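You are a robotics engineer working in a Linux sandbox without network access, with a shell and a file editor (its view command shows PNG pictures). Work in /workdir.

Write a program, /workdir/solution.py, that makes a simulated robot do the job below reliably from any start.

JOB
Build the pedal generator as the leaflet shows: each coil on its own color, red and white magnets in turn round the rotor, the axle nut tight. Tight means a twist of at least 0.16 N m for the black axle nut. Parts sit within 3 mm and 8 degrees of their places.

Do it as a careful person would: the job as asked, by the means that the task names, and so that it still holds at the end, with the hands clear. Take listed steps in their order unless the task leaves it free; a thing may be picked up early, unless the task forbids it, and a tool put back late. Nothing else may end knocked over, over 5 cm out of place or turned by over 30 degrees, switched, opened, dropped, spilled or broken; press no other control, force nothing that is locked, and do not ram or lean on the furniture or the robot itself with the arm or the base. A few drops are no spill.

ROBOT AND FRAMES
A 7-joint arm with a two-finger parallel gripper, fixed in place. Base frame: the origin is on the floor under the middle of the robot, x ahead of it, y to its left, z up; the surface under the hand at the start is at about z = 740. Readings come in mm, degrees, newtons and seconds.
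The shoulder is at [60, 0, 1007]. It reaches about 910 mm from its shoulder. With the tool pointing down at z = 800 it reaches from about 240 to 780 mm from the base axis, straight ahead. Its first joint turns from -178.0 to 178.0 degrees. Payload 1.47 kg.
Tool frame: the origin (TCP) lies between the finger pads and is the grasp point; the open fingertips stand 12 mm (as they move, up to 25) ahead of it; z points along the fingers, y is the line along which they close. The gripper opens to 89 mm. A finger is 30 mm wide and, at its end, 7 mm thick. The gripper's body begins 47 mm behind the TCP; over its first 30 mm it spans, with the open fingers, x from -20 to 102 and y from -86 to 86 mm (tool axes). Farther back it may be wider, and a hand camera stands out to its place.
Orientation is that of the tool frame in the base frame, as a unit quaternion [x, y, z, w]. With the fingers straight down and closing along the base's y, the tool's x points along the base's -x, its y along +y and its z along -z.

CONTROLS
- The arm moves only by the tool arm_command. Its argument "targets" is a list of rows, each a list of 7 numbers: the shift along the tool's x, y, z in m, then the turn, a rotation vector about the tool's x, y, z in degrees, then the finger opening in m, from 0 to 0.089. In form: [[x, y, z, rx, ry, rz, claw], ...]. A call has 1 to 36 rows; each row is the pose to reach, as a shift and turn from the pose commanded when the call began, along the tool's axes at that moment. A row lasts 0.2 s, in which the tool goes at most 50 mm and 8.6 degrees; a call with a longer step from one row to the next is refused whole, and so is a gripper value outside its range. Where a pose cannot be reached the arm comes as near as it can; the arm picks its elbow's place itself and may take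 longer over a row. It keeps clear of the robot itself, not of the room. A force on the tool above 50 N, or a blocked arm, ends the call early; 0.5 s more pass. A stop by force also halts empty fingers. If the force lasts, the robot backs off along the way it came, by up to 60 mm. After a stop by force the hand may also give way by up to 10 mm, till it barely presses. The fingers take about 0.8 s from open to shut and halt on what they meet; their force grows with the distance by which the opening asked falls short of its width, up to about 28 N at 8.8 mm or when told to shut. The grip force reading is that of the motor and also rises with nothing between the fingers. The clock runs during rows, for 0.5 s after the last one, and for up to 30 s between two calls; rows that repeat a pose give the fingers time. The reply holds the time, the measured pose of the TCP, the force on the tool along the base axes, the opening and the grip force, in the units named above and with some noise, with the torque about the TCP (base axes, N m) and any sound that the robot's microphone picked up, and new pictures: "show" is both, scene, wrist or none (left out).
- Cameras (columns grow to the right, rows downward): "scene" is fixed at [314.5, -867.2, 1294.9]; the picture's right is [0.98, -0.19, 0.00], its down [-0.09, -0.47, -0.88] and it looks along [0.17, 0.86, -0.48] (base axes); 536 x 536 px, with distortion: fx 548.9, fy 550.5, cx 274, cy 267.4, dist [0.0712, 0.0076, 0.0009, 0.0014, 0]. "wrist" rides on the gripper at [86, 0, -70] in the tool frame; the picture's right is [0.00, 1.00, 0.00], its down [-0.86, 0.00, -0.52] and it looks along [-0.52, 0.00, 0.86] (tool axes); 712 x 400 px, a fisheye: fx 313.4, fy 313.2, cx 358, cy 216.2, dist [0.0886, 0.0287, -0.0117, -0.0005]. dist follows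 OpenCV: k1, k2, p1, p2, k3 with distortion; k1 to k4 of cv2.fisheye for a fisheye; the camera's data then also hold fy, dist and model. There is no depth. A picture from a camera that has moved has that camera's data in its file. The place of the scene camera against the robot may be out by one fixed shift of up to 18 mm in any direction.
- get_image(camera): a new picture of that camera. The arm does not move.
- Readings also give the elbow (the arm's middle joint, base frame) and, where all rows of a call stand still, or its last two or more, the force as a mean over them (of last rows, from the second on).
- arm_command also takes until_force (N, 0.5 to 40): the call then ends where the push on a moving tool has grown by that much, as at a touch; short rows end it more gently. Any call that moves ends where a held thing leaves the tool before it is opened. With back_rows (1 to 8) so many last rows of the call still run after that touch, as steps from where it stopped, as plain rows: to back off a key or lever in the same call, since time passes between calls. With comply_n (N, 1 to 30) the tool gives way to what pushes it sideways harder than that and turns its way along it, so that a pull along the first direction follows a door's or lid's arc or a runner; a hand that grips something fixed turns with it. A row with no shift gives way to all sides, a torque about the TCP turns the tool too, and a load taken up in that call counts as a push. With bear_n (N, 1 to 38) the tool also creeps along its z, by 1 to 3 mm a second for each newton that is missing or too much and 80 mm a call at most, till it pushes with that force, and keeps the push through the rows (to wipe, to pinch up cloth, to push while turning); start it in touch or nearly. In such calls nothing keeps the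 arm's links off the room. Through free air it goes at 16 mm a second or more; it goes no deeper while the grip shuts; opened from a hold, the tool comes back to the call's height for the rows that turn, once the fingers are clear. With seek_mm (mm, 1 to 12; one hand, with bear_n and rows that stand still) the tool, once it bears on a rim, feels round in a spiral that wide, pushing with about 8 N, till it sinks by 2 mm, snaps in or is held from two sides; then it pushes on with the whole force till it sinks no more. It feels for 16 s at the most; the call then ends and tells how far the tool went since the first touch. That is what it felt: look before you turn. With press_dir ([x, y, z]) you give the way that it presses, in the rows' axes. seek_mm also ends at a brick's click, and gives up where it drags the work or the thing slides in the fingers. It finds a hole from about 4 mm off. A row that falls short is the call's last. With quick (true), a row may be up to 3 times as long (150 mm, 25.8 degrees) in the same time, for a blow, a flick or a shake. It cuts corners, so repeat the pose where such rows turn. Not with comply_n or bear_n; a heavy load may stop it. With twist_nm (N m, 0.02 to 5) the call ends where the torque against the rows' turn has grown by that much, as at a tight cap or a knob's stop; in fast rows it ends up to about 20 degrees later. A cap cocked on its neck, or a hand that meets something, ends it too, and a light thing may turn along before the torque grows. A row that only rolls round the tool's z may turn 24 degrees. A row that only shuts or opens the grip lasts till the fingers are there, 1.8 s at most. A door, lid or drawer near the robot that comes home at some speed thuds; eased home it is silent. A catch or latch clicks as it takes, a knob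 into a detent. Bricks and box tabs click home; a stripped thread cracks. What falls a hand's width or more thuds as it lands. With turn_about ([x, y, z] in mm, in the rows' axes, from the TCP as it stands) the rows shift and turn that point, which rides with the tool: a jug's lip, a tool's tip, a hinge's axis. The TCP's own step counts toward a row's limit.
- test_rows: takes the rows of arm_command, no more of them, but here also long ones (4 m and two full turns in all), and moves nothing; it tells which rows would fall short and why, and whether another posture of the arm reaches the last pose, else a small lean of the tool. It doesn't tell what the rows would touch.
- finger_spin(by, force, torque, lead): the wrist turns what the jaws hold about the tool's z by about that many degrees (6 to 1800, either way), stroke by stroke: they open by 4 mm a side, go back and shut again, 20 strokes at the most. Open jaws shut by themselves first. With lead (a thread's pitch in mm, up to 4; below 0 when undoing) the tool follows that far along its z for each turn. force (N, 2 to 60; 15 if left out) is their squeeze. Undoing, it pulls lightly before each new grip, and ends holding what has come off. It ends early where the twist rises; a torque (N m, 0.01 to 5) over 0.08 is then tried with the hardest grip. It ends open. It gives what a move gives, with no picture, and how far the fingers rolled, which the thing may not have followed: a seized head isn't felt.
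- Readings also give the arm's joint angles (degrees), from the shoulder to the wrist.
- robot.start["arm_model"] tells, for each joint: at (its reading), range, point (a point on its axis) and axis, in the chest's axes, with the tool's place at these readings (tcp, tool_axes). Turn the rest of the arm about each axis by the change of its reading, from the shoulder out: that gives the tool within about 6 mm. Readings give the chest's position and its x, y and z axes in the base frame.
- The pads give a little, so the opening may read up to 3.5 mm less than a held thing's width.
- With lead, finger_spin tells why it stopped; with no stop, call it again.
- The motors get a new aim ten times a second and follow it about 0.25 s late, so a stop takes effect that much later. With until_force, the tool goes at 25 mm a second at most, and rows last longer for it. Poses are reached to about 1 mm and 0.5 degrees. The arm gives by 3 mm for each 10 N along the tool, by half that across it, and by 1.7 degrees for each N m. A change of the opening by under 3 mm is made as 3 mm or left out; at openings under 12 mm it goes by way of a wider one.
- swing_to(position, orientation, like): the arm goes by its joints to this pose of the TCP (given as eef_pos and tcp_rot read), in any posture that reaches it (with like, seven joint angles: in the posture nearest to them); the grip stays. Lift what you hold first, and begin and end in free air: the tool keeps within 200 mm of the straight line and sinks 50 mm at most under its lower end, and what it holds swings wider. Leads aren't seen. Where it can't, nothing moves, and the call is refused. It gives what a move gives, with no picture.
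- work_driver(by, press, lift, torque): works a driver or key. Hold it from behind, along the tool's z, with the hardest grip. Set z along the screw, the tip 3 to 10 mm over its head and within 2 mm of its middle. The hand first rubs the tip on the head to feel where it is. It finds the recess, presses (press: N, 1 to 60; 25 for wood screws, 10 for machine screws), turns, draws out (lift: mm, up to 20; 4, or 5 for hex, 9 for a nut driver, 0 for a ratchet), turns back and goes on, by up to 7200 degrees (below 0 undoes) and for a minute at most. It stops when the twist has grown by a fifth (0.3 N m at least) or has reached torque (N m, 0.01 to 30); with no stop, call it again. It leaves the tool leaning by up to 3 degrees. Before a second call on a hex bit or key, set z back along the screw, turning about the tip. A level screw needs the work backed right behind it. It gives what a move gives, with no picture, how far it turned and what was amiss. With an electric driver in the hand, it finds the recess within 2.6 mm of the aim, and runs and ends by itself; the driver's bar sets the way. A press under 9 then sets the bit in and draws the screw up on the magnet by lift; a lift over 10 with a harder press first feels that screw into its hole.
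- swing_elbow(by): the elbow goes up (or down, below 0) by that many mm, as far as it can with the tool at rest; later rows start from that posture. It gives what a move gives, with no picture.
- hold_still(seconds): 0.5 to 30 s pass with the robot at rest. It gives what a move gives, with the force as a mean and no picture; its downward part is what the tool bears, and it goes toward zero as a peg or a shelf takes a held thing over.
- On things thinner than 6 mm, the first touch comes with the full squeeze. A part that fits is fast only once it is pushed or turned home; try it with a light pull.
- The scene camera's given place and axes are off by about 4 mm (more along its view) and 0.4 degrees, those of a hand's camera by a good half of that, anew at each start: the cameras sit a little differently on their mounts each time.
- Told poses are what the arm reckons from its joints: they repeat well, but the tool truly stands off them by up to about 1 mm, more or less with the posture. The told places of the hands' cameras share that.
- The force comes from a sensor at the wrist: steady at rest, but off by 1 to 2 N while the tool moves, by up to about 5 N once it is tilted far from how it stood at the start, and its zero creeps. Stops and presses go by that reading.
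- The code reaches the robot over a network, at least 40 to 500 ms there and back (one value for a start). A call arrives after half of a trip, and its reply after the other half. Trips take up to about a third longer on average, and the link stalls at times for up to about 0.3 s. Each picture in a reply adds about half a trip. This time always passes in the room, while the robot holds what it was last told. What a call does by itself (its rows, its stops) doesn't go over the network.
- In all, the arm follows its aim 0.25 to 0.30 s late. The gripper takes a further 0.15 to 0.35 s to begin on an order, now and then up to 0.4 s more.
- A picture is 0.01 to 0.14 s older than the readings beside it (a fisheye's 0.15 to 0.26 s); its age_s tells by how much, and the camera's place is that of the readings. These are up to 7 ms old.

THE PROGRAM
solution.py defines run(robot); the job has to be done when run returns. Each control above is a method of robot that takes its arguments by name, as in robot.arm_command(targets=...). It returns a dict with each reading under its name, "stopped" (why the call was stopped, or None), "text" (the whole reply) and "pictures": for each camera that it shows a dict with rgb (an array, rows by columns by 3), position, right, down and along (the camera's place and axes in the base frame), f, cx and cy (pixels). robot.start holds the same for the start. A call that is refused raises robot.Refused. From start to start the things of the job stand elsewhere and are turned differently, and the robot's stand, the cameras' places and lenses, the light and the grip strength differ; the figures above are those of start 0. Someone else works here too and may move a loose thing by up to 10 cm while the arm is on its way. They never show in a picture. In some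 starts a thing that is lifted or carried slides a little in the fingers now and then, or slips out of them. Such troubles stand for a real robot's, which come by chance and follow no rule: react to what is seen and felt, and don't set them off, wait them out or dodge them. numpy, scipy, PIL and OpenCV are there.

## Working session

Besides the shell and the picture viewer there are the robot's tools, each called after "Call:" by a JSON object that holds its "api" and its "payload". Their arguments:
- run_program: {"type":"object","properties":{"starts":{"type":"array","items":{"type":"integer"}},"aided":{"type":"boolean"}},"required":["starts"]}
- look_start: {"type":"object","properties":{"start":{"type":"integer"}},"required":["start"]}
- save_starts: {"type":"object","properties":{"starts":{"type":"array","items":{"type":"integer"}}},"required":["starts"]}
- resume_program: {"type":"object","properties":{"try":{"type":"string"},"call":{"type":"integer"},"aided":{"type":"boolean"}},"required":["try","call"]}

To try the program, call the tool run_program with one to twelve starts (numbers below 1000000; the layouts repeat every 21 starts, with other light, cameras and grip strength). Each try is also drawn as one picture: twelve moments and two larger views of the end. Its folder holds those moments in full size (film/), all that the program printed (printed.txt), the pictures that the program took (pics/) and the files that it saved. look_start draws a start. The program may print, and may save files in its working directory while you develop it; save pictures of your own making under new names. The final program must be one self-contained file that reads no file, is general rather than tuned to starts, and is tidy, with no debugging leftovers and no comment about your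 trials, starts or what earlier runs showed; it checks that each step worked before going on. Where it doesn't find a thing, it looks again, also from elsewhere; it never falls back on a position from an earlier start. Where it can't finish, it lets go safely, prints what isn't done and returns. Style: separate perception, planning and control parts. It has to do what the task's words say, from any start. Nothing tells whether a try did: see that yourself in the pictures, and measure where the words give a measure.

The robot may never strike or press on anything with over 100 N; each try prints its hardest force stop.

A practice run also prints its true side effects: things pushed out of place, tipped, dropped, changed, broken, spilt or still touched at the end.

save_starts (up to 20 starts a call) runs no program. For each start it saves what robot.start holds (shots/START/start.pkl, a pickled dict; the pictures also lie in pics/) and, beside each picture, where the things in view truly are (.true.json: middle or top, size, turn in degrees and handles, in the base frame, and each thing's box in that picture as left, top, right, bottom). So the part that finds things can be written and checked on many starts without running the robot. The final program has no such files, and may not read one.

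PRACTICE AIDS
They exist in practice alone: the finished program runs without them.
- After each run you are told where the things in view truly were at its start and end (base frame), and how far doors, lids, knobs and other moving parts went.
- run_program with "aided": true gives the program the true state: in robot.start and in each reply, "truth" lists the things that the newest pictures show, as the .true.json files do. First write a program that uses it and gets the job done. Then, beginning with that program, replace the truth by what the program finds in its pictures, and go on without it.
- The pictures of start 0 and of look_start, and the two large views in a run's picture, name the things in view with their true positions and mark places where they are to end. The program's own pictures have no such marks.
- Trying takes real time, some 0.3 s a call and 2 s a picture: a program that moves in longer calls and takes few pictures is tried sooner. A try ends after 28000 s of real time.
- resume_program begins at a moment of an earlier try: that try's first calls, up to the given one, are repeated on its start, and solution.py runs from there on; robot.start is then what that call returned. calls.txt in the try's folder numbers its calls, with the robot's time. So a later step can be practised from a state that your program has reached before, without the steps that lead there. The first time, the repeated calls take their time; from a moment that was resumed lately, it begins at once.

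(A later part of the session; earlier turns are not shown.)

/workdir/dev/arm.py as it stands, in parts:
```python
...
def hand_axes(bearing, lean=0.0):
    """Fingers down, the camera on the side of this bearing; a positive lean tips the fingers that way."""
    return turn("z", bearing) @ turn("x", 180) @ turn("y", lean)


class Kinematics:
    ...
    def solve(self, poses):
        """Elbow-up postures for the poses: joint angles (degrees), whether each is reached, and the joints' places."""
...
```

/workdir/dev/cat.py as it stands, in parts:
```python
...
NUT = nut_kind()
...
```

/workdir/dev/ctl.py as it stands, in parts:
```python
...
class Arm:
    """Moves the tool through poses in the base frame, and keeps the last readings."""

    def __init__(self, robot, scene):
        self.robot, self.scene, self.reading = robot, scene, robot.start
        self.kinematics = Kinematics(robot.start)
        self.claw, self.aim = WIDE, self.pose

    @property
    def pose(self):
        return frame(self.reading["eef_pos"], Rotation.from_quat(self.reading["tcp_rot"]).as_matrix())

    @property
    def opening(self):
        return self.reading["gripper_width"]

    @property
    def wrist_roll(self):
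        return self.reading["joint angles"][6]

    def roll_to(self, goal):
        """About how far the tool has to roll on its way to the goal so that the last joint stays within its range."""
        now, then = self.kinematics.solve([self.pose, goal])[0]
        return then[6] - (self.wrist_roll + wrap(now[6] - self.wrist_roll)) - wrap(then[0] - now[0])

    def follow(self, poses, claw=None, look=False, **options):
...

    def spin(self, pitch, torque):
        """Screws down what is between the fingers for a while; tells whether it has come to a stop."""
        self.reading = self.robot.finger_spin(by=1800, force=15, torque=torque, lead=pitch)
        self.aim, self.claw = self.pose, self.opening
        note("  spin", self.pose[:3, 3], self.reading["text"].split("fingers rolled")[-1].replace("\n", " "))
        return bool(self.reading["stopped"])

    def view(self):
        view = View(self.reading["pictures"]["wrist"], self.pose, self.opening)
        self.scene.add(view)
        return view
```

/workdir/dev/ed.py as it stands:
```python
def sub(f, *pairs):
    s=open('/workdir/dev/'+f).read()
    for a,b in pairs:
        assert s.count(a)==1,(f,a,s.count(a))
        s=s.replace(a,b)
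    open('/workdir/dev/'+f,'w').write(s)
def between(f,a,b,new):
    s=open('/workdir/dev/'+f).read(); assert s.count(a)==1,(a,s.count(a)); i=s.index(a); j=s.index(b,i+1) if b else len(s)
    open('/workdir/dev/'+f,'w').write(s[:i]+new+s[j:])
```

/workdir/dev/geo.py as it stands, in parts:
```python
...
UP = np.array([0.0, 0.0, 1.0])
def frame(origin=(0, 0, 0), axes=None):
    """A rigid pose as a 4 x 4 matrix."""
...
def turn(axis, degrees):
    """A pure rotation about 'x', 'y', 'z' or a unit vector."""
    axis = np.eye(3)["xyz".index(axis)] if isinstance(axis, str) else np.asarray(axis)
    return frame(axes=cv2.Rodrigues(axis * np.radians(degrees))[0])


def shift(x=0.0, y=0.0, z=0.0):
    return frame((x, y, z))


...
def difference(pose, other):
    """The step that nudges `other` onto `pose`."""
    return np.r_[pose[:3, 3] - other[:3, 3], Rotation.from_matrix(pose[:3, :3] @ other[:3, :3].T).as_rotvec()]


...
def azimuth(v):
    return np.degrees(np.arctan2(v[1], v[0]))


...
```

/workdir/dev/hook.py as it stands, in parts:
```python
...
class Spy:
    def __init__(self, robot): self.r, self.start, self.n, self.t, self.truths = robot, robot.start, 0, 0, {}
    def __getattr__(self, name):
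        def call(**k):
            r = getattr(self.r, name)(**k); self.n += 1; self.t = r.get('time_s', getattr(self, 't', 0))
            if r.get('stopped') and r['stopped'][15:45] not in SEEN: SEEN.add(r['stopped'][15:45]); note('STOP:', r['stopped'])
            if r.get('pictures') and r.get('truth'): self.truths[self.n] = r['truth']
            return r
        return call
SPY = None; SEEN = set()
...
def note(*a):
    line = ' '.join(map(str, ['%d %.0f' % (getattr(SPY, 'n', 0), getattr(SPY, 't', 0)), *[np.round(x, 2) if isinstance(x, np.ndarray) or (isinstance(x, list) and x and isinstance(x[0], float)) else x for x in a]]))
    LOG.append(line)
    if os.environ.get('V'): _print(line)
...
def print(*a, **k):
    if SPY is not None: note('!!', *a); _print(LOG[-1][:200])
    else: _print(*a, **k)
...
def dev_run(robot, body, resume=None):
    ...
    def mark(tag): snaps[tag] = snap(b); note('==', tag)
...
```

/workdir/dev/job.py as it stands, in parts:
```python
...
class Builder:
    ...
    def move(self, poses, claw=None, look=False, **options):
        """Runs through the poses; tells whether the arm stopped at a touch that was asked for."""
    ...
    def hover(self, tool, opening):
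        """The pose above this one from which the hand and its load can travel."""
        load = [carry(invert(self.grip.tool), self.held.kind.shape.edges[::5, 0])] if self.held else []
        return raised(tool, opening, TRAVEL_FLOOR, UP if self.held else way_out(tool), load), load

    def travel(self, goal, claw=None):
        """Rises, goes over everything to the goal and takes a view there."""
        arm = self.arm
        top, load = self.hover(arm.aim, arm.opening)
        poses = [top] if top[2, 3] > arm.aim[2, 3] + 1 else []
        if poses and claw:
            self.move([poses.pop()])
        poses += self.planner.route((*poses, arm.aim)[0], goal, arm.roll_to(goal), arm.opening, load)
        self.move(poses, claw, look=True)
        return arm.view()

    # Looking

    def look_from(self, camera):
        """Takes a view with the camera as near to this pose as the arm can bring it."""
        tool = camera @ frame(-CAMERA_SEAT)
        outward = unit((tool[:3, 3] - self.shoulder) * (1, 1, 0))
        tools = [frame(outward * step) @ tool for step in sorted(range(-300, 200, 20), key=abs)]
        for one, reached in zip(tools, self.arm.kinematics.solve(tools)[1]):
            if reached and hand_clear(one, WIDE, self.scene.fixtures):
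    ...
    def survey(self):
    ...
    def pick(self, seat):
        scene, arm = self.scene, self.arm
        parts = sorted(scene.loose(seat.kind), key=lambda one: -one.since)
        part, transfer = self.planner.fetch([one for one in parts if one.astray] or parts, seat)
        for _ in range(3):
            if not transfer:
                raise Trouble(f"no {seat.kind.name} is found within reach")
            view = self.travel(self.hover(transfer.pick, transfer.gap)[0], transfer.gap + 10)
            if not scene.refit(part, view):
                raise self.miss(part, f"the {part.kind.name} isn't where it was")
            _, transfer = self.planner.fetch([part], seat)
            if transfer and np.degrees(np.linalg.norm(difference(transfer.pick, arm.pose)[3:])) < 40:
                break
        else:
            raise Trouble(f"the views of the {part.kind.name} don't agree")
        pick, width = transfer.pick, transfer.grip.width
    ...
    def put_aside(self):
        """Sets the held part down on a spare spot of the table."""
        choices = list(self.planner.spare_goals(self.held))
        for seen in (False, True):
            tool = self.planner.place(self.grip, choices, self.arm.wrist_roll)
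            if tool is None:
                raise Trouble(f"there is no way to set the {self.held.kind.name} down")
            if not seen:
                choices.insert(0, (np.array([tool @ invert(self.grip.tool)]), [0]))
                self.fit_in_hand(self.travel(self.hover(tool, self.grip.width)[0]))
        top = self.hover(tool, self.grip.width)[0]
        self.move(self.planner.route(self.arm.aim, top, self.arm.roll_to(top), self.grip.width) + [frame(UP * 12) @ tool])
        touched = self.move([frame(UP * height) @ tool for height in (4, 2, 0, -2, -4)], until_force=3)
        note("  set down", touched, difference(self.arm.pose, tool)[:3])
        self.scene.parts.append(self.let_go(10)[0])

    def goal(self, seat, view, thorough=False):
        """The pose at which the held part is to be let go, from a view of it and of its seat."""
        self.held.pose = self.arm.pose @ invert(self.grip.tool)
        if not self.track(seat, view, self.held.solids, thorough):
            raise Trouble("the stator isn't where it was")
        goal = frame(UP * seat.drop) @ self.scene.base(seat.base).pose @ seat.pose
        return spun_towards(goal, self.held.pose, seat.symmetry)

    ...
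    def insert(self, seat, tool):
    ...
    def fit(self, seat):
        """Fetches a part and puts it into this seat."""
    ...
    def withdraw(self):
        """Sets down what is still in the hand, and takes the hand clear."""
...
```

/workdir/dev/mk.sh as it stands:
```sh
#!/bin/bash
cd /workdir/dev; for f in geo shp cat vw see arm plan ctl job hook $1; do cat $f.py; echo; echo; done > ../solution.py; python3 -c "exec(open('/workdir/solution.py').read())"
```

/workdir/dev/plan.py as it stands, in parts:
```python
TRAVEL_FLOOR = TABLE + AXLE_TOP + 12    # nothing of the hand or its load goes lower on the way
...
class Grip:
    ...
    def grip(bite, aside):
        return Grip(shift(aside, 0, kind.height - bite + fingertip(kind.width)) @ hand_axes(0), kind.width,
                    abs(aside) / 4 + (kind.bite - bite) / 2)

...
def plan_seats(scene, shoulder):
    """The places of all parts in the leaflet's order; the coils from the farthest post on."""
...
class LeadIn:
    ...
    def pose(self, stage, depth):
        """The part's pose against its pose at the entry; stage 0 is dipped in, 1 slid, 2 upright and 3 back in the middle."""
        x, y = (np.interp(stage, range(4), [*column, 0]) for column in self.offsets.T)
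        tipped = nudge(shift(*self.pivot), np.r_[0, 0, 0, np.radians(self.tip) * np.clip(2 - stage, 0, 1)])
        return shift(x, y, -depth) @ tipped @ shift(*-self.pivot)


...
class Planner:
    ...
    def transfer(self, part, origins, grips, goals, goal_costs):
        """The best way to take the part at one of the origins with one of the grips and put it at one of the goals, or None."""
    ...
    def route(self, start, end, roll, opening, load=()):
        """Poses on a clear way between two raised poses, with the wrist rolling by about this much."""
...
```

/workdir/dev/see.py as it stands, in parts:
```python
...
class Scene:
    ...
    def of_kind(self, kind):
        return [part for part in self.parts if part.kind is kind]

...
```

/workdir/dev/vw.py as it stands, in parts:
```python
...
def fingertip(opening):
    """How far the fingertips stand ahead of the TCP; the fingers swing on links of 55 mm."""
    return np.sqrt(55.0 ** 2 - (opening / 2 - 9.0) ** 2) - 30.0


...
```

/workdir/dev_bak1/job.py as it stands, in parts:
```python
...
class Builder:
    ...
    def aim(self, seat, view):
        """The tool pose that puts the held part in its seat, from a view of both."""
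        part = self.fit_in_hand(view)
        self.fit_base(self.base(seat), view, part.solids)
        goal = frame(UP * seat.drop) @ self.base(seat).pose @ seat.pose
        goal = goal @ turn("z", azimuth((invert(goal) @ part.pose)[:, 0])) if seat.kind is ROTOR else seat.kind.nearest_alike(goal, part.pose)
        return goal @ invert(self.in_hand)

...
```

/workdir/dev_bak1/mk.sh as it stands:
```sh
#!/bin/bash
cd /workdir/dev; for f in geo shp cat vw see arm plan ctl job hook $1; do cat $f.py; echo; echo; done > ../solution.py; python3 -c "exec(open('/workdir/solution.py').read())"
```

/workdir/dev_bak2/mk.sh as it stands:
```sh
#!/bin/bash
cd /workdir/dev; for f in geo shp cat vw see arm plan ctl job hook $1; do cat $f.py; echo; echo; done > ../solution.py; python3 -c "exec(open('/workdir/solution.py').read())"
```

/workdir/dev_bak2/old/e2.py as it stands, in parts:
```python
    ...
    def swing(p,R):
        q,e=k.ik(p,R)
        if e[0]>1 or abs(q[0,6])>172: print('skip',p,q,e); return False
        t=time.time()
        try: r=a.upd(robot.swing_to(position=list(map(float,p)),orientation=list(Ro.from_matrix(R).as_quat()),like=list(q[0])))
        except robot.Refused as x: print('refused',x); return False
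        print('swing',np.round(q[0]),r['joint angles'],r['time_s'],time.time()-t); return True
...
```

```bash
cd /workdir/dev; cat > /tmp/e.py <<'E'
import sys; sys.path.insert(0,'/workdir/dev')
from ed import *
sub('ctl.py', ('''    def roll_to(self, goal):''','''    @property
    def wound_up(self):
        """By how much the first joint is off its angle in the plain posture; the robot lets it wander as the wrist rolls."""
        return abs(self.reading["joint angles"][0] - self.kinematics.solve(self.pose)[0][0, 0])

    def is_at(self, goal):
        miss = difference(self.pose, goal)
        return np.linalg.norm(miss[:3]) < 10 and np.degrees(np.linalg.norm(miss[3:])) < 6 and abs(self.reading["joint angles"][0]) < 165

    def roll_to(self, goal):'''),
('''    def spin(self, pitch, torque):''','''    def swing(self, goal):
        """Goes to the goal by the joints, into the plain posture, if the robot allows that."""
        with suppress(self.robot.Refused):
            self.reading = self.robot.swing_to(position=goal[:3, 3].tolist(), orientation=Rotation.from_matrix(goal[:3, :3]).as_quat().tolist(),
                                               like=self.kinematics.solve(goal)[0][0].tolist())
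            self.aim = self.pose
        note("  swing", self.reading["joint angles"], self.reading["stopped"])

    def spin(self, pitch, torque):'''))
between('job.py','    def travel(self, goal, claw=None):','    # Looking','''    def go_over(self, goal, claw=None, look=False):
        """Rises and goes over everything to the goal."""
        arm = self.arm
        top, load = self.hover(arm.aim, arm.opening)
        poses = [top] if top[2, 3] > arm.aim[2, 3] + 1 else []
        if poses and claw:
            self.move([poses.pop()])
        self.move(poses + self.planner.route((*poses, arm.aim)[0], goal, arm.roll_to(goal), arm.opening, load), claw, look)

    def unwind(self, goal):
        """Takes the hand high up near the base, and there the arm into the plain posture with the wrist as the goal needs it."""
        heading = azimuth(self.arm.aim[:3, 3] - self.shoulder)
        rest = shift(*self.shoulder[:2], TRAVEL_FLOOR + 150) @ turn("z", heading) @ shift(420)
        self.go_over(rest @ hand_axes(azimuth(self.arm.aim[:, 0]) - heading))
        self.arm.swing(rest @ hand_axes(-np.clip(self.arm.kinematics.solve(goal)[0][0, 6], -140, 140)))

    def travel(self, goal, claw=None, slack=np.inf):
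        """Goes to the goal and takes a view there. The arm is unwound if it is wound up beyond the slack or falls short."""
        for again in (False, True):
            if again or self.arm.wound_up > slack:
                self.unwind(goal)
            self.go_over(goal, claw, look=True)
            if self.arm.is_at(goal):
                break
        return self.arm.view()

''')
sub('job.py', ("view = self.travel(self.hover(transfer.pick, transfer.gap)[0], transfer.gap + 10)","view = self.travel(self.hover(transfer.pick, transfer.gap)[0], transfer.gap + 10, slack=70)"),
 ("""        top = self.hover(tool, self.grip.width)[0]
        self.move(self.planner.route(self.arm.aim, top, self.arm.roll_to(top), self.grip.width) + [frame(UP * 12) @ tool])
""","""        top = self.hover(tool, self.grip.width)[0]
        self.move(self.planner.route(self.arm.aim, top, self.arm.roll_to(top), self.grip.width) + [frame(UP * 12) @ tool])
"""))
sub('hook.py', ("    def __getattr__(self, name):\n","    def __getattr__(self, name):\n        if name == 'Refused': return self.r.Refused\n"))
E
python3 /tmp/e.py; ./mk.sh r1; cat ../runs/025*/notes.txt | cut -c1-260; cat ../runs/025*/calls.txt | tail -22 | cut -c1-160
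```

```text
241 552 refit nut [1.47 2.95 0.  ] tilt 0>0 score 0.65 1.00
243 556   at pick [ 0.04 -0.19 -0.21  0.14  0.08 -0.2 ] [-27.9  40.1   1.8  92.1  -1.4  47.8   2.3]
244 557   grip 28.9 27.8 [ 0.4 -0.5 -0.6] [0.06 0.05 0.01] straight True
245 561     slide -0.4 tilt 0.6 gain 0.01
245 561   in hand [-0.16  0.59 -0.18  0.04  0.23 -0.  ] 0.45 1.00
245 561     truth-before [ 1.51  1.45 66.54] truth-fit [ 1.7   0.86 66.72] magnet rotor 0 0
245 561   stator [ 0.96  0.66 -0.05] 0.80 0.97 1
248 564   down False [ 0.45  0.02 10.87  0.03 -0.27 -0.15] [-0.5 -0.5  2.9] [0.08 0.12 0.02]
250 572   centre [ 0.18 -0.08  0.  ]
252 635   spin [542.9 -73.2 865.7] : 920.0 strokes: 6
253 698   spin [541.6 -73.2 862.9] : 900.0 strokes: 6
254 723 STOP: the twist at the wrist rose to the torque asked for
254 723   spin [541.9 -71.9 862.3] : 133.0 strokes: 3 stopped: the twist at the wrist rose to the torque asked for
256 725 STOP: stopped in row 3: the torque grew by the amount asked; the commanded pose is now the measured one
256 725   twist True [0.09 0.06 0.04] 29.1
258 729   stator [-0.82 -0.3   0.02] 0.79 0.92 1
258 729   seated [ 0.1  -0.07  0.74  0.05  0.07  0.12] 0.48 1.00
258 729 == 20
238 532.4 s arm_command
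239 533.9 s arm_command
240 535.1 s arm_command
241 552.5 s arm_command
242 554.5 s arm_command
243 555.9 s arm_command
244 557.4 s arm_command
245 560.6 s arm_command
246 562.1 s arm_command
247 563.0 s arm_command
248 564.1 s arm_command
249 569.8 s arm_command
250 571.8 s arm_command
251 572.7 s arm_command
252 635.2 s finger_spin
253 698.2 s finger_spin
254 722.7 s finger_spin
255 724.2 s arm_command
256 725.4 s arm_command
257 727.3 s arm_command
258 728.6 s arm_command
259 730.0 s arm_command
```

Call:
{"api": "run_program", "payload": {"starts": [57]}}

```text
start 57: the program ran to its end; ended at 809 s after 309 calls; force stops 0; side effects: none; picture: runs/030_start57/film.png
truly, at the start (base frame, mm): stator plate middle [531.0, -64.0, 794.0], turned -88.0 degrees; yellow coil middle [644.0, 64.0, 758.0], turned -104.0 degrees; green coil middle [526.0, 74.0, 758.0], turned -149.0 degrees; blue coil middle [663.0, 126.0, 758.0], turned 93.0 degrees; yellow coil middle [445.0, 115.0, 750.0], turned 45.0 degrees; green coil middle [501.0, 185.0, 758.0], turned -90.0 degrees; blue coil middle [501.0, 260.0, 758.0], turned -90.0 degrees; brass axle sleeve middle [482.0, 35.0, 751.0], turned 3.0 degrees; magnet rotor middle [655.0, 237.0, 774.0], turned -78.0 degrees; north magnet middle [708.0, -171.0, 747.0], turned 29.0 degrees; south magnet middle [446.0, -192.0, 747.0], turned -109.0 degrees; north magnet middle [566.0, -252.0, 756.0], turned -105.0 degrees; south magnet middle [512.0, -195.0, 756.0], turned -117.0 degrees; north magnet middle [315.0, -366.0, 748.0], turned -133.0 degrees; south magnet middle [452.0, -257.0, 748.0], turned 140.0 degrees; north magnet middle [469.0, -320.0, 756.0], turned -106.0 degrees
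truly, at the end (base frame, mm): stator plate middle [531.0, -64.0, 794.0], turned -88.0 degrees; green coil middle [490.0, -43.0, 763.0], turned -95.0 degrees; yellow coil middle [533.0, -110.0, 763.0], turned -4.0 degrees; blue coil middle [492.0, -89.0, 763.0], turned -177.0 degrees; magnet rotor middle [531.0, -64.0, 800.0], turned -116.0 degrees; north magnet middle [510.0, -105.0, 786.0], turned -116.0 degrees; south magnet middle [487.0, -78.0, 786.0], turned -161.0 degrees; steel keeper disc middle [531.0, -64.0, 802.0], turned 124.0 degrees; teal drive pulley middle [531.0, -64.0, 817.0], turned -178.0 degrees; thrust bearing middle [531.0, -64.0, 830.0], turned 174.0 degrees; black axle nut middle [531.0, -64.0, 843.0], turned 69.0 degrees; coil kit board middle [595.0, 185.0, 744.0], turned -90.0 degrees; magnet kit board middle [595.0, -315.0, 744.0], turned -90.0 degrees; pedal generator leaflet middle [874.0, -70.0, 873.0], turned -91.0 degrees
36 89 !! Trying again: the fingers have not closed on the yellow coil as they should.
308 808 !! DONE
```

```bash
cd /workdir; python3 dev/brief.py 030
```

```text
/workdir/runs/030_start57/notes.txt
[2] 36 89 !! Trying again: the fingers have not closed on the yellow coil as they should.
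[2] 40 97 found yellow coil [385.13 57.56 750. ] tilt 0 score 0.68
[4] 63 144 swing [ -2.8 -11. 0.6 121.6 0. 69.4 62. ] None
[6] 89 195 grip 21.6 24.7 [ 1. -0.6 0.3] [ 0.06 0.12 -0.04] straight False
[6] 90 199 slide 2.9 tilt -0.5 gain 0.10
[10] 147 320 dip 4.5 False
[11] 156 339 stator [ 0.14 0.05 -0.29] 0.55 0.54 1
[12] 169 365 dip 2.5 False
[13] 180 387 dip 4.4 False
[14] 188 403 grip 22.1 25.0 [ 0.4 -0.6 0.2] [0.1 0.06 0.02] straight False
[14] 195 421 swing [-38.2 -10.9 -1.6 121.6 -0.2 69.2 68. ] None
[15] 209 456 swing [-25.7 -11.1 -0.8 121.7 -0.2 69.2 -6.6] None
[15] 213 463 grip 22.1 24.9 [ 0.7 -0.6 0. ] [ 0.09 0.11 -0.01] straight False
[15] 223 484 grip 22.1 25.0 [ 0.5 -0.3 0. ] [0.07 0.09 0. ] straight False
[15] 224 489 slide 2.5 tilt -0.2 gain 0.08
[15] 234 511 rotor [-0.18 -0.36 0.12] 0.39 0.35 36
[16] 241 526 refit cover [-1.7 0.3 0. ] tilt 0>0 score 0.38 1.00
[16] 243 529 at pick [-0.13 0.16 -1.48 0.1 0.07 -0.11] [-30.1 66.6 -6.8 50.3 9.6 47.7 -8.6]
[16] 244 532 grip 49.9 24.7 [ 1.7 -1. 2.7] [-0.07 0.07 0.01] straight False
[16] 245 535 in hand [ 0.12 0.32 -2.05 0.19 0.16 -0.21] 0.47 0.88
[16] 247 538 set down True [-0.45 -0.27 2.11]
[16] 255 554 rotor [-0.1 0.06 0.02] 0.40 0.15 1
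[16] 257 558 dip 3.1 False
[16] 260 564 rotor [ 0.13 -0.1 0.28] 0.41 0.21 1
[17] 268 581 dip 3.8 False
[18] 281 607 seated [-0.02 0.08 -0.72 -0.05 -0.02 0.01] 0.39 0.48
[19] 285 618 grip 29.7 24.5 [ 0.7 0. -0.4] [ 0. 0.09 -0.03] straight False
[19] 298 644 down True [-0.05 -0.48 7.61 -0.17 0.11 -0. ] [ 0.7 -0.2 -0.8] [-0.01 0.13 -0.01]
[19] 300 652 centre [-0.03 0.1 0. ] 871.8
[19] 302 715 spin [531.2 -64.3 866.8] : 920.0 strokes: 6
[19] 303 778 spin [530.9 -64.2 863.9] : 900.0 strokes: 6
[19] 304 802 STOP: the twist at the wrist rose to the torque asked for
[19] 304 802 spin [530.8 -64.1 863.6] : 133.0 strokes: 3 stopped: the twist at the wrist rose to the torque asked for
[19] 306 805 STOP: stopped in row 3: the torque grew by the amount asked; the commanded pose is now the measured one
[19] 306 805 twist True [-0.11 0.09 0.01] 29.2
```

View /workdir/runs/030_start57/film.png

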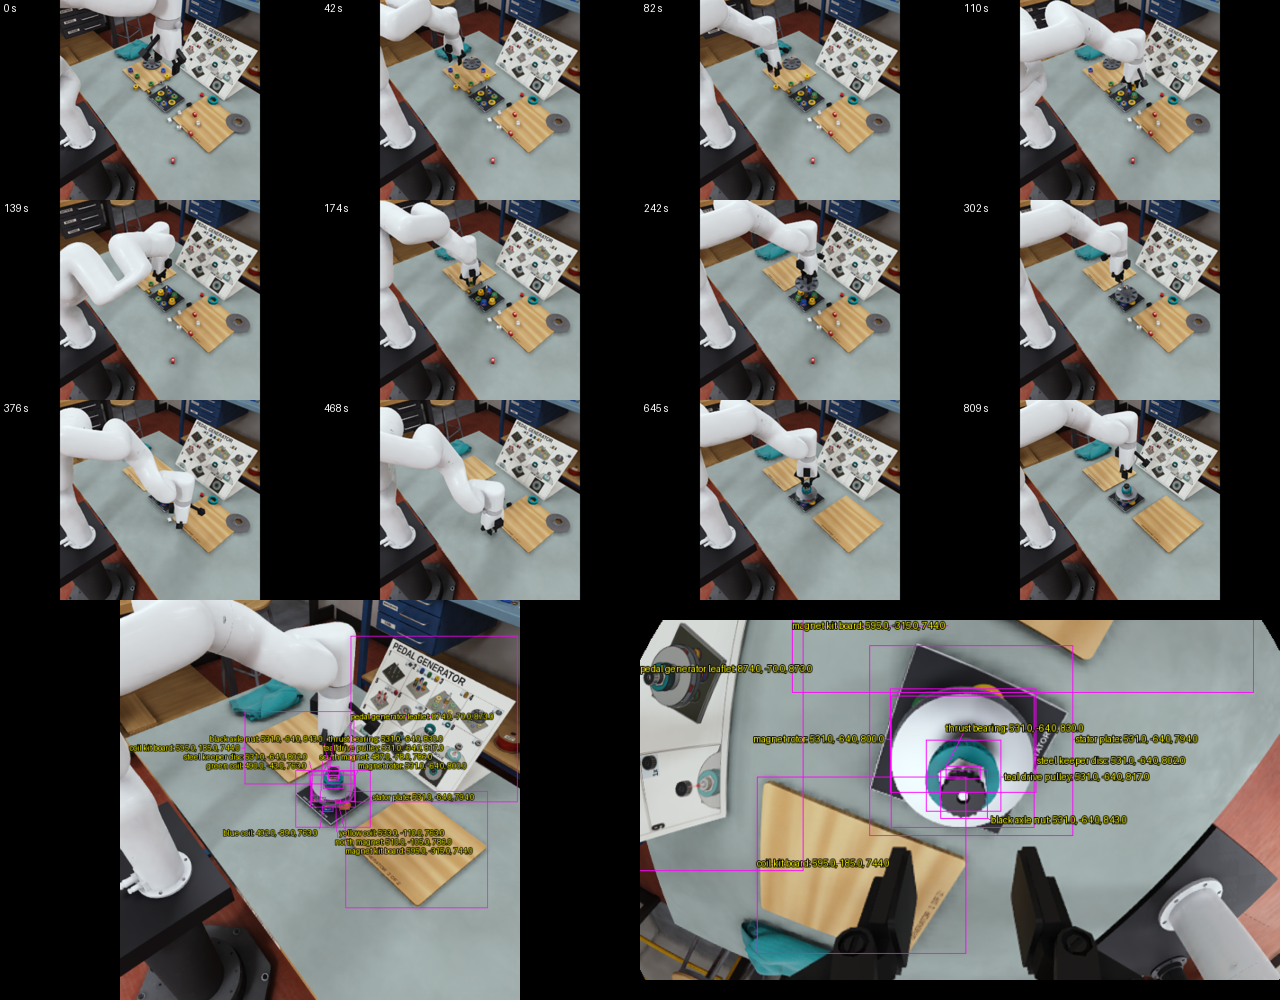

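```bash
cd /workdir/dev; cat > r13.py <<'E'
def run(robot):
    def body(b, mark):
        try:
            b.survey(); seats = plan_seats(b.scene, b.shoulder); b.extra = [(s.kind.name, s.base.name, s.pose, s.entry, s.drop) for s in seats]
            for k, seat in enumerate(seats):
                mark('%d' % k); note(seat.kind.name); b.fit(seat)
            mark('20'); print('DONE')
            arm = b.arm; nut = b.scene.of_kind(NUT)[0]
            tool = shift(*nut.pose[:2, 3], nut.pose[2, 3] + NUT.height - 9 + fingertip(29.3)) @ hand_axes(azimuth(arm.pose[:, 0]))
            b.move([frame(UP * 15) @ tool], 44); b.move([tool], until_force=6); b.move([arm.aim] * 2, 0)
            base = arm.pose; cmd = 0
            for k in range(22):
                step = 0.0 if k < 2 else 0.15
                r = SPY.arm_command(targets=[[0, 0, 0, 0, 0, step, 0]] * 4, show='none'); arm.reading = r; cmd += step
                note('  probe %.2f' % cmd, 'yaw %.2f' % np.degrees(difference(arm.pose, base)[5]), r['ft_torque'], r['wrist_force'], r['gripper_width'], r['stopped'])
                if k == 1: zero = r['ft_torque'][2]
                if k > 1 and abs(r['ft_torque'][2] - zero) > 0.3: break
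            arm.aim = arm.pose; b.move([arm.aim] * 2, 44)
        except Trouble as t:
            print('GAVE UP', t); mark('x')
        b.withdraw()
    dev_run(robot, body)
E
./mk.sh r13
```

```text
(no output)
```

Call:
{"api": "run_program", "payload": {"starts": [54]}}

```text
start 54: the program ran to its end; ended at 959 s after 374 calls; force stops 0; side effects: none; picture: runs/031_start54/film.png
truly, at the start (base frame, mm): stator plate middle [427.0, -533.0, 794.0], turned -134.0 degrees; yellow coil middle [507.0, -432.0, 755.0], turned 84.0 degrees; green coil middle [504.0, -356.0, 758.0], turned 69.0 degrees; blue coil middle [398.0, -325.0, 755.0], turned -28.0 degrees; yellow coil middle [511.0, -261.0, 758.0], turned 9.0 degrees; green coil middle [437.0, -273.0, 750.0], turned -24.0 degrees; blue coil middle [605.0, -192.0, 758.0], turned -134.0 degrees; brass axle sleeve middle [598.0, -534.0, 751.0], turned 7.0 degrees; magnet rotor middle [680.0, -357.0, 774.0], turned 48.0 degrees; north magnet middle [106.0, -755.0, 747.0], turned 114.0 degrees; south magnet middle [340.0, -624.0, 756.0], turned -43.0 degrees; north magnet middle [215.0, -709.0, 756.0], turned -162.0 degrees; south magnet middle [184.0, -669.0, 756.0], turned -45.0 degrees; north magnet middle [87.0, -682.0, 756.0], turned -20.0 degrees; south magnet middle [191.0, -559.0, 756.0], turned -158.0 degrees; north magnet middle [23.0, -529.0, 748.0], turned -11.0 degrees
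truly, at the end (base frame, mm): stator plate middle [427.0, -533.0, 794.0], turned -134.0 degrees; yellow coil middle [395.0, -567.0, 763.0], turned 83.0 degrees; blue coil middle [383.0, -522.0, 763.0], turned -17.0 degrees; magnet rotor middle [427.0, -533.0, 800.0], turned 4.0 degrees; north magnet middle [381.0, -536.0, 786.0], turned 4.0 degrees; south magnet middle [397.0, -567.0, 786.0], turned -131.0 degrees; steel keeper disc middle [428.0, -532.0, 802.0], turned -56.0 degrees; teal drive pulley middle [428.0, -532.0, 817.0], turned -117.0 degrees; thrust bearing middle [428.0, -533.0, 830.0], turned 168.0 degrees; black axle nut middle [427.0, -533.0, 843.0], turned -113.0 degrees; pedal generator leaflet middle [607.0, -700.0, 873.0], turned -135.0 degrees; magnet kit board middle [234.0, -679.0, 744.0], turned -135.0 degrees; coil kit board middle [589.0, -326.0, 744.0], turned -134.0 degrees
310 701 !! Trying again: there is no way to set the pulley down.
347 918 !! DONE
```

```bash
cd /workdir; python3 dev/brief.py 031; sed -n '/== 17/,/== 18/p' runs/031*/notes.txt | sed 's/  */ /g' | cut -c1-170
```

```text
/workdir/runs/031_start54/notes.txt
[] 9 24 found sleeve [ 598.23 -533.78 751. ] tilt 90 score 0.46
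[6] 78 179 grip 21.6 28.4 [0.1 0. 0.6] [0.04 0.01 0. ] straight False
[7] 98 227 grip 32.0 27.7 [0. 0.1 0.8] [0. 0.12 0.01] straight False
[8] 122 278 dip 4.1 False
[9] 130 295 slide 2.6 tilt 0.9 gain -0.06
[9] 133 301 dip 4.5 False
[10] 139 314 at pick [ 0.03 -0.36 -1.36 0.09 -0.13 0.15] [-108.7 61.8 38. 62.8 -36.2 66.3 -51.8]
[11] 153 344 stator [-0.34 -0.52 -0.08] 0.46 0.59 1
[11] 155 348 dip 2.8 False
[12] 162 367 grip 22.0 28.1 [0.2 0.2 0. ] [-0.04 0.03 0.04] straight False
[12] 171 386 grip 22.0 27.8 [-0.3 0.2 0.2] [-0.01 -0.05 0.02] straight False
[12] 184 417 dip 4.2 False
[14] 202 457 grip 22.0 27.8 [-0.1 0.2 0.5] [-0.02 0. 0. ] straight False
[14] 203 460 slide 1.3 tilt 0.6 gain 0.07
[14] 212 480 slide 3.8 tilt -0.4 gain 0.21
[14] 212 480 in hand [-0.22 0.39 3.77 -0.02 -0.38 0.55] 0.47 1.00
[15] 222 503 grip 17.2 28.0 [0. 0.3 0.8] [ 0.04 0.03 -0.01] straight False
[15] 223 509 slide -1.1 tilt -1.0 gain 0.08
[15] 223 509 in hand [-0.66 0.93 -0.28 0.04 -0.03 -0.16] 0.15 1.00
[15] 231 524 grip 22.0 27.9 [-0.4 0.6 1. ] [-0.05 -0.07 0.03] straight False
[15] 241 549 in hand [-0.6 0.07 -0.23 -0.01 0.44 0.11] 0.23 1.00
[15] 242 551 stator [0.22 0.3 0.12] 0.59 0.99 1
[15] 242 551 rotor [-0.09 0.03 44.63] 0.35 0.39 36
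[15] 244 556 dip -2.1 True
[15] 245 559 down False [ 0.65 -1.03 8.33 -0.1 -0.06 -0.03] [-2.6 2.4 15.2] [0.11 0.19 0. ]
[15] 246 560 move None [ 0.62 -0.67 -4.17 -0.24 -0.27 0.09] [-73. 58.6 37.8 61.3 -33.8 70.2 -26.2]
[15] 246 560 in hand [ 0.87 -0.11 0.36 0.01 -0.78 -0.12] 0.20 0.88
[15] 246 560 rotor [ 0.39 -0.11 -20.81] 0.37 0.36 36
[15] 247 563 move None [-1.34 1.57 -4.05 0.51 0.38 0.31] [-80.4 58.4 39.4 64.7 -23.1 63.7 -14.3]
[15] 248 565 dip -0.2 True
[15] 249 568 down True [-1.35 -1.84 6.47 -0.4 0.04 -0.52] [-0.7 1.4 0.3] [-0.05 -0.04 -0.02]
[15] 250 570 in hand [-0.09 0.12 0.01 -0. -0.18 0. ] 0.22 1.00
[15] 250 570 rotor [-0.26 -0.39 -2.31] 0.38 0.39 36
[15] 252 574 dip -0.9 True
[16] 260 590 grip 49.7 27.7 [0. 0.4 0.9] [-0.05 0.07 -0.01] straight False
[16] 261 594 slide -2.5 tilt -0.4 gain 0.09
[16] 273 618 dip 3.4 False
[16] 276 626 rotor [ 0.31 -0.24 -0.49] 0.35 0.23 36
[17] 279 633 at pick [ 0.26 -0.46 -1.48 0.05 0.16 -0.12] [-62.4 58.9 -6.1 64.8 7.8 40.8 -5.1]
[17] 280 635 grip 53.6 27.9 [0.4 0.6 0.9] [-0.04 0.07 -0.02] straight False
[17] 293 662 dip 3.9 False
[17] 294 665 down True [-0.32 -1.22 14.33 -0.23 0.36 0.19] [0.5 0.9 1.5] [-0.09 -0.01 0.03]
[17] 295 667 rotor [ 0.06 -0.15 -1.37] 0.58 0.44 36
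[17] 297 671 dip 2.7 False
[17] 298 674 down True [ 0.24 -1.76 14.48 -0.41 0.23 0.2 ] [-1.6 -0.6 1.9] [-0.13 0.06 0.01]
[17] 299 675 slide -1.9 tilt -7.0 gain 0.13
[17] 299 675 in hand [-0.52 0.14 -0.92 -0.1 -4.05 -0.8 ] 0.32 1.00
[17] 299 675 rotor [ 0.23 0.05 -1.19] 0.55 0.45 36
[17] 302 683 down True [-0.14 -1.81 15.23 -0.07 0.1 0.17] [-1. -0.1 2.2] [-0.07 0.01 0.01]
[17] 303 684 slide -1.9 tilt -7.2 gain 0.15
[17] 303 684 in hand [ 0.2 -0.23 -0.5 -0. -2.33 1.04] 0.44 1.00
[17] 303 684 rotor [ 0.02 -0.15 -23.51] 0.59 0.40 36
[17] 306 692 down True [ 1.19 0.37 16.73 -0.03 -0.31 -0.24] [-0.4 0.6 1.4] [-0.05 -0.07 0.02]
[17] 307 693 slide -2.9 tilt -6.1 gain 0.17
[17] 307 693 rotor [ 0.15 -0.09 21.64] 0.62 0.37 36
[17] 309 698 dip 2.8 False
[17] 310 701 down True [-0.57 -1.92 16.01 -0.42 0.19 0.2 ] [-0.3 0.5 1.7] [-0.03 -0.02 0.03]
[17] 310 701 !! Trying again: there is no way to set the pulley down.
[17] 312 704 rotor [0.26 0.28 4.12] 0.67 0.34 1
[17] 314 708 dip 2.7 False
[19] 330 738 refit nut [1.38 1.74 0.84] tilt 34>36 score 0.39 1.00
[19] 334 747 slide 1.2 tilt 4.1 gain 0.07
[19] 334 747 in hand [ 0.52 0.33 0.38 0. 0.48 -0. ] 0.24 1.00
[19] 337 751 down True [-0.61 -0.08 7.63 0.05 0.24 0. ] [-0.6 -0.1 0.8] [-0.02 -0.04 0. ]
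[19] 339 758 centre [-2.73 0.45 0. ] 872.6
[19] 341 823 spin [ 427.4 -533.5 867.5] : 940.0 strokes: 6
[19] 342 887 spin [ 427.3 -532.6 864.9] : 900.0 strokes: 6
[19] 343 912 STOP: the twist at the wrist rose to the torque asked for
[19] 343 912 spin [ 427.6 -532.7 864.7] : 108.0 strokes: 3 stopped: the twist at the wrist rose to the torque asked for
[19] 345 915 STOP: stopped in row 3: the torque grew by the amount asked; the commanded pose is now the measured one
[19] 345 915 twist True [-0.08 -0.02 0.04] 30.0
[20] 351 924 probe 0.00 yaw 0.00 [-0.13 -0.07 -0.01] [2.5 0.7 0.7] 30.0 None
[20] 352 925 probe 0.00 yaw 0.00 [-0.12 -0.07 -0.01] [2.4 0.8 0.6] 30.0 None
[20] 353 927 probe 0.15 yaw 0.00 [-0.11 -0.09 0. ] [2.4 0.6 0.7] 30.0 None
[20] 354 928 probe 0.30 yaw -0.25 [-0.06 0.07 0.19] [2.9 0. 0.8] 30.0 None
[20] 355 930 probe 0.45 yaw -0.25 [-0.06 0.06 0.18] [2.9 0. 0.7] 30.0 None
[20] 356 932 probe 0.60 yaw -0.25 [-0.08 0.05 0.17] [2.8 0.1 0.7] 30.0 None
[20] 357 933 probe 0.75 yaw -0.25 [-0.08 0.05 0.17] [2.9 0.1 0.8] 30.0 None
[20] 358 935 probe 0.90 yaw -0.41 [-0.02 0.14 0.17] [ 3.1 -0.3 0.7] 30.0 None
[20] 359 936 probe 1.05 yaw -0.41 [-0.02 0.08 0.16] [ 2.8 -0.2 0.7] 30.0 None
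[20] 360 938 probe 1.20 yaw -0.83 [-0.04 0.12 0.19] [ 3.1 -0.3 0.6] 30.0 None
[20] 361 939 probe 1.35 yaw -0.92 [-0.04 0.13 0.16] [ 3.1 -0.1 0.7] 30.0 None
[20] 362 941 probe 1.50 yaw -0.92 [-0.05 0.09 0.15] [ 2.9 -0.2 0.7] 30.0 None
[20] 363 942 probe 1.65 yaw -1.43 [-0.03 0.1 0.22] [ 2.9 -0.2 0.8] 30.0 None
[20] 364 944 probe 1.80 yaw -1.59 [-0.01 0.12 0.14] [ 3. -0.1 1. ] 30.0 None
[20] 365 945 probe 1.95 yaw -1.59 [-0.03 0.12 0.13] [3. 0.1 1. ] 30.0 None
[20] 366 947 probe 2.10 yaw -1.59 [-0.01 0.1 0.13] [ 2.9 -0.1 1. ] 30.0 None
[20] 367 948 probe 2.25 yaw -2.00 [-0.02 0.16 0.13] [ 3.1 -0.6 0.8] 30.0 None
[20] 368 950 probe 2.40 yaw -2.26 [-0.01 0.15 0.07] [ 3.2 -0.6 0.7] 30.0 None
[20] 369 952 probe 2.55 yaw -2.42 [-0.02 0.07 0.18] [ 2.8 -0.3 0.9] 30.0 None
[20] 370 953 probe 2.70 yaw -2.42 [-0.04 0.07 0.17] [ 2.9 -0.2 1. ] 30.0 None
[20] 371 955 probe 2.85 yaw -2.42 [-0.04 0.05 0.16] [ 2.7 -0.2 1. ] 30.0 None
[20] 372 956 probe 3.00 yaw -2.67 [0. 0.12 0.14] [ 3.1 -0.5 0.7] 30.0 None
276 626 == 17
276 626 pulley
277 630 refit pulley [0.54 1.28 0. ] tilt 0>0 score 0.73 1.00
279 633 at pick [ 0.26 -0.46 -1.48 0.05 0.16 -0.12] [-62.4 58.9 -6.1 64.8 7.8 40.8 -5.1]
280 635 grip 53.6 27.9 [0.4 0.6 0.9] [-0.04 0.07 -0.02] straight False
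281 639 slide -0.4 tilt -0.3 gain 0.00
281 639 in hand [-0.15 0.09 -0.36 0.11 -0.35 0.07] 0.59 1.00
283 643 set down True [ 0.06 -0.22 0.54]
286 648 refit pulley [ 0.24 -0.03 -0.53] tilt 0>0 score 0.72 1.00
288 652 at pick [-0.56 -0.09 -0.24 -0.16 -0.03 -0.05] [-54.5 14.6 -10.8 137.4 5.8 28.2 -4.2]
289 654 grip 53.6 28.3 [0. 0.5 1.2] [-0.07 0. 0.01] straight True
290 657 slide -0.6 tilt 0.2 gain 0.01
290 657 in hand [-0.3 0.76 -0.43 -0. -0.04 1.1 ] 0.51 1.00
290 657 stator [-0.11 -0.54 0.04] 0.74 0.96 1
290 657 rotor [-0.09 1.21 -0.16] 0.47 0.67 1
291 659 stator [-0.12 0.33 -0.04] 0.75 1.00 1
291 659 rotor [ 0.26 0.14 -0.3 ] 0.61 0.41 1
293 662 dip 3.9 False
294 665 down True [-0.32 -1.22 14.33 -0.23 0.36 0.19] [0.5 0.9 1.5] [-0.09 -0.01 0.03]
295 667 slide -0.8 tilt -0.8 gain -0.00
295 667 in hand [-0.04 -0.08 -0.14 0.02 -0.78 -0.25] 0.46 1.00
295 667 stator [ 0.15 -0.26 0.01] 0.76 1.00 1
295 667 rotor [ 0.06 -0.15 -1.37] 0.58 0.44 36
297 671 dip 2.7 False
298 674 down True [ 0.24 -1.76 14.48 -0.41 0.23 0.2 ] [-1.6 -0.6 1.9] [-0.13 0.06 0.01]
299 675 slide -1.9 tilt -7.0 gain 0.13
299 675 in hand [-0.52 0.14 -0.92 -0.1 -4.05 -0.8 ] 0.32 1.00
299 675 stator [-0.06 0.27 -0. ] 0.72 1.00 1
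299 675 rotor [ 0.23 0.05 -1.19] 0.55 0.45 36
301 680 dip 2.1 True
302 683 down True [-0.14 -1.81 15.23 -0.07 0.1 0.17] [-1. -0.1 2.2] [-0.07 0.01 0.01]
303 684 slide -1.9 tilt -7.2 gain 0.15
303 684 in hand [ 0.2 -0.23 -0.5 -0. -2.33 1.04] 0.44 1.00
303 684 stator [ 0.17 -0.07 -0.01] 0.75 0.98 1
303 684 rotor [ 0.02 -0.15 -23.51] 0.59 0.40 36
305 688 dip 0.7 True
306 692 down True [ 1.19 0.37 16.73 -0.03 -0.31 -0.24] [-0.4 0.6 1.4] [-0.05 -0.07 0.02]
307 693 slide -2.9 tilt -6.1 gain 0.17
307 693 in hand [ 0.23 0.16 -0.98 -0.1 1.14 -0.26] 0.47 1.00
307 693 stator [-0.22 0.31 0.01] 0.78 0.96 1
307 693 rotor [ 0.15 -0.09 21.64] 0.62 0.37 36
309 698 dip 2.8 False
310 701 down True [-0.57 -1.92 16.01 -0.42 0.19 0.2 ] [-0.3 0.5 1.7] [-0.03 -0.02 0.03]
310 701 !! Trying again: there is no way to set the pulley down.
311 702 slide 1.0 tilt -2.5 gain 0.03
311 702 in hand [-0.35 0.1 0.36 -0.17 -0.89 0.45] 0.46 1.00
311 702 stator [ 0.13 -0.43 0.04] 0.79 0.94 1
311 702 rotor [-0.6 0.05 -0.74] 0.54 0.59 1
312 704 stator [ 0.07 0. -0.02] 0.74 0.98 1
312 704 rotor [0.26 0.28 4.12] 0.67 0.34 1
314 708 dip 2.7 False
315 710 down False [-0.33 -0.73 0.93 -0.01 -0.07 -0.08] [-2.4 0.3 6. ] [-0.12 0.08 0.01]
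317 714 move None [ 0.57 0.41 -3.79 0.01 0.02 0.16] [-44.7 34.4 -12.5 86.4 5.1 53.4 24.2]
317 714 stator [0.09 0.04 0.02] 0.76 1.00 1
317 714 rotor [-0. -0.13 -0.15] 0.70 0.28 1
317 714 seated [-0.26 -0.23 -0.11 0.25 -0.11 -0.51] 0.62 0.72
317 714 == 18
```

View /workdir/runs/031_start54/film.png

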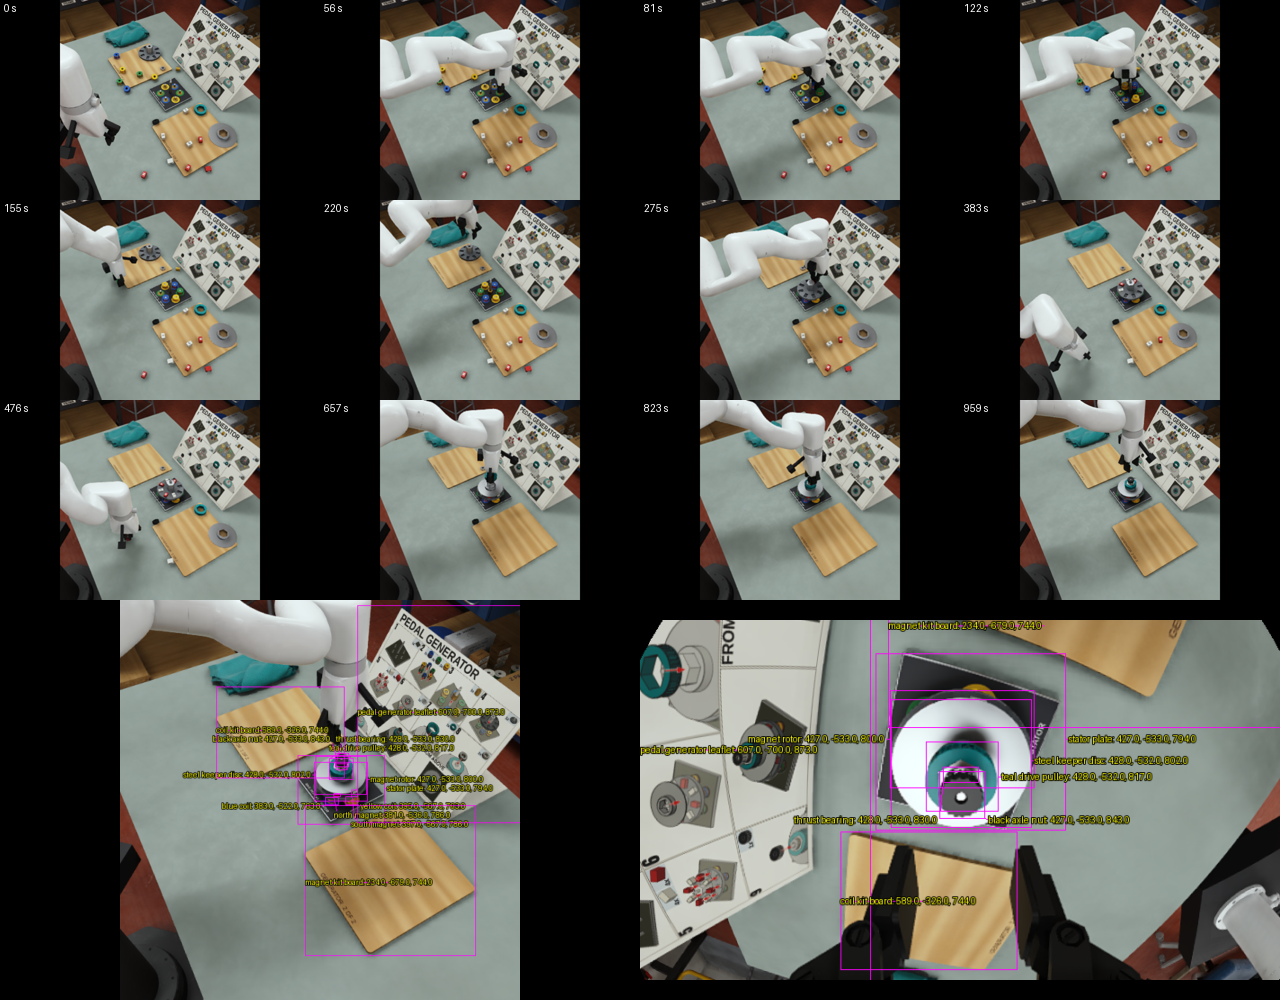

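```bash
cd /workdir; sed -n '/== 15/,/== 16/p' runs/031*/notes.txt | sed 's/  */ /g' | cut -c1-170; python3 - <<'E'
import pickle,glob
L=pickle.load(open(glob.glob('/workdir/runs/031*/log.pkl')[0],'rb'))
print({k:s['nviews'] for k,s in L['snaps'].items()}, len(L['pics']))
print([(h[0],h[1]) for h in L['hands']][-22:])
E
```

```text
218 491 == 15
218 491 white magnet
219 497 refit white magnet [0.31 0.48 0.21] tilt 91>90 score 0.67 1.00
221 501 at pick [ 0.29 0.13 -0.71 0.22 -0.2 0.26] [-122.5 40.1 35.7 127.1 9.3 -16.6 138.8]
222 503 grip 17.2 28.0 [0. 0.3 0.8] [ 0.04 0.03 -0.01] straight False
223 509 slide -1.1 tilt -1.0 gain 0.08
223 509 in hand [-0.66 0.93 -0.28 0.04 -0.03 -0.16] 0.15 1.00
225 513 set down True [0.32 0.42 0.55]
228 519 refit white magnet [ 0.86 0.22 -0.54] tilt 90>90 score 0.58 1.00
230 523 at pick [ 0.43 0.54 -0.68 -0.02 0.1 -0.06] [-131.3 18.3 48.4 139.8 -55.7 33. -69.3]
231 524 grip 22.0 27.9 [-0.4 0.6 1. ] [-0.05 -0.07 0.03] straight False
232 528 slide 2.2 tilt -0.1 gain 0.03
232 528 in hand [-0.52 -0.42 -0.49 0.26 0.31 -0.19] 0.58 1.00
234 532 set down True [ 0.14 -0.2 0.05]
237 540 refit white magnet [-1.78 0.22 -1.54] tilt 15>0 score 0.56 1.00
239 544 at pick [-0.03 -0.1 0.14 0.01 -0.16 0.02] [-115.5 14.8 27.9 137. -13.3 30.5 9. ]
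240 546 grip 14.0 28.4 [-0.3 0.6 1. ] [-0.08 -0.05 0.02] straight True
241 549 slide -0.6 tilt 0.7 gain -0.02
241 549 in hand [-0.6 0.07 -0.23 -0.01 0.44 0.11] 0.23 1.00
241 549 stator [-0.39 -0.62 0.01] 0.65 0.94 1
241 549 rotor [0.13 0.26 0.02] 0.50 0.60 1
242 551 stator [0.22 0.3 0.12] 0.59 0.99 1
242 551 rotor [-0.09 0.03 44.63] 0.35 0.39 36
244 556 STOP: stopped in row 4: the force on the tool changed by as much as was asked; the commanded pose now lies on the row's line, as far along as the tool got
244 556 dip -2.1 True
245 559 down False [ 0.65 -1.03 8.33 -0.1 -0.06 -0.03] [-2.6 2.4 15.2] [0.11 0.19 0. ]
246 560 move None [ 0.62 -0.67 -4.17 -0.24 -0.27 0.09] [-73. 58.6 37.8 61.3 -33.8 70.2 -26.2]
246 560 slide 1.3 tilt 1.0 gain 0.03
246 560 in hand [ 0.87 -0.11 0.36 0.01 -0.78 -0.12] 0.20 0.88
246 560 stator [ 0.7 -0.27 -0.12] 0.71 1.00 1
246 560 rotor [ 0.39 -0.11 -20.81] 0.37 0.36 36
247 563 move None [-1.34 1.57 -4.05 0.51 0.38 0.31] [-80.4 58.4 39.4 64.7 -23.1 63.7 -14.3]
248 565 dip -0.2 True
249 568 STOP: stopped in row 10: the force on the tool changed by as much as was asked; the commanded pose now lies on the row's line, as far along as the tool got
249 568 down True [-1.35 -1.84 6.47 -0.4 0.04 -0.52] [-0.7 1.4 0.3] [-0.05 -0.04 -0.02]
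250 570 slide 0.8 tilt -0.3 gain 0.03
250 570 in hand [-0.09 0.12 0.01 -0. -0.18 0. ] 0.22 1.00
250 570 stator [-0.14 0.25 0. ] 0.63 1.00 1
250 570 rotor [-0.26 -0.39 -2.31] 0.38 0.39 36
252 574 dip -0.9 True
253 577 down False [ 0.14 -0.31 1.46 0.04 -0.27 -0.12] [-1.3 2. 5.9] [0.05 0.05 0. ]
255 580 move None [ 0.75 -0.28 -3.29 0.18 0.18 0. ] [-68.9 55.6 30.7 52.7 -25.1 76.8 -8.8]
255 580 stator [ 0.05 -0.09 -0.07] 0.73 0.95 1
255 580 rotor [ 0.24 0.51 -0.04] 0.55 0.61 1
255 580 seated [-0.07 -0.16 -0.03 0.13 -0.02 -0.44] 0.65 0.74
255 580 == 16
{'0': 10, '1': 13, '2': 16, '3': 19, '4': 22, '5': 25, '6': 28, '7': 35, '8': 41, '9': 45, '10': 49, '11': 53, '12': 57, '13': 67, '14': 71, '15': 78, '16': 90, '17': 97, '18': 110, '19': 113, '20': 116} 116
[(58, 'red magnet'), (61, 'red magnet'), (64, 'red magnet'), (68, 'white magnet'), (72, 'red magnet'), (75, 'red magnet'), (79, 'white magnet'), (82, 'white magnet'), (85, 'white magnet'), (87, 'white magnet'), (88, 'white magnet'), (91, 'cover'), (94, 'cover'), (98, 'pulley'), (101, 'pulley'), (103, 'pulley'), (104, 'pulley'), (105, 'pulley'), (106, 'pulley'), (107, 'pulley'), (111, 'bearing'), (114, 'nut')]
```

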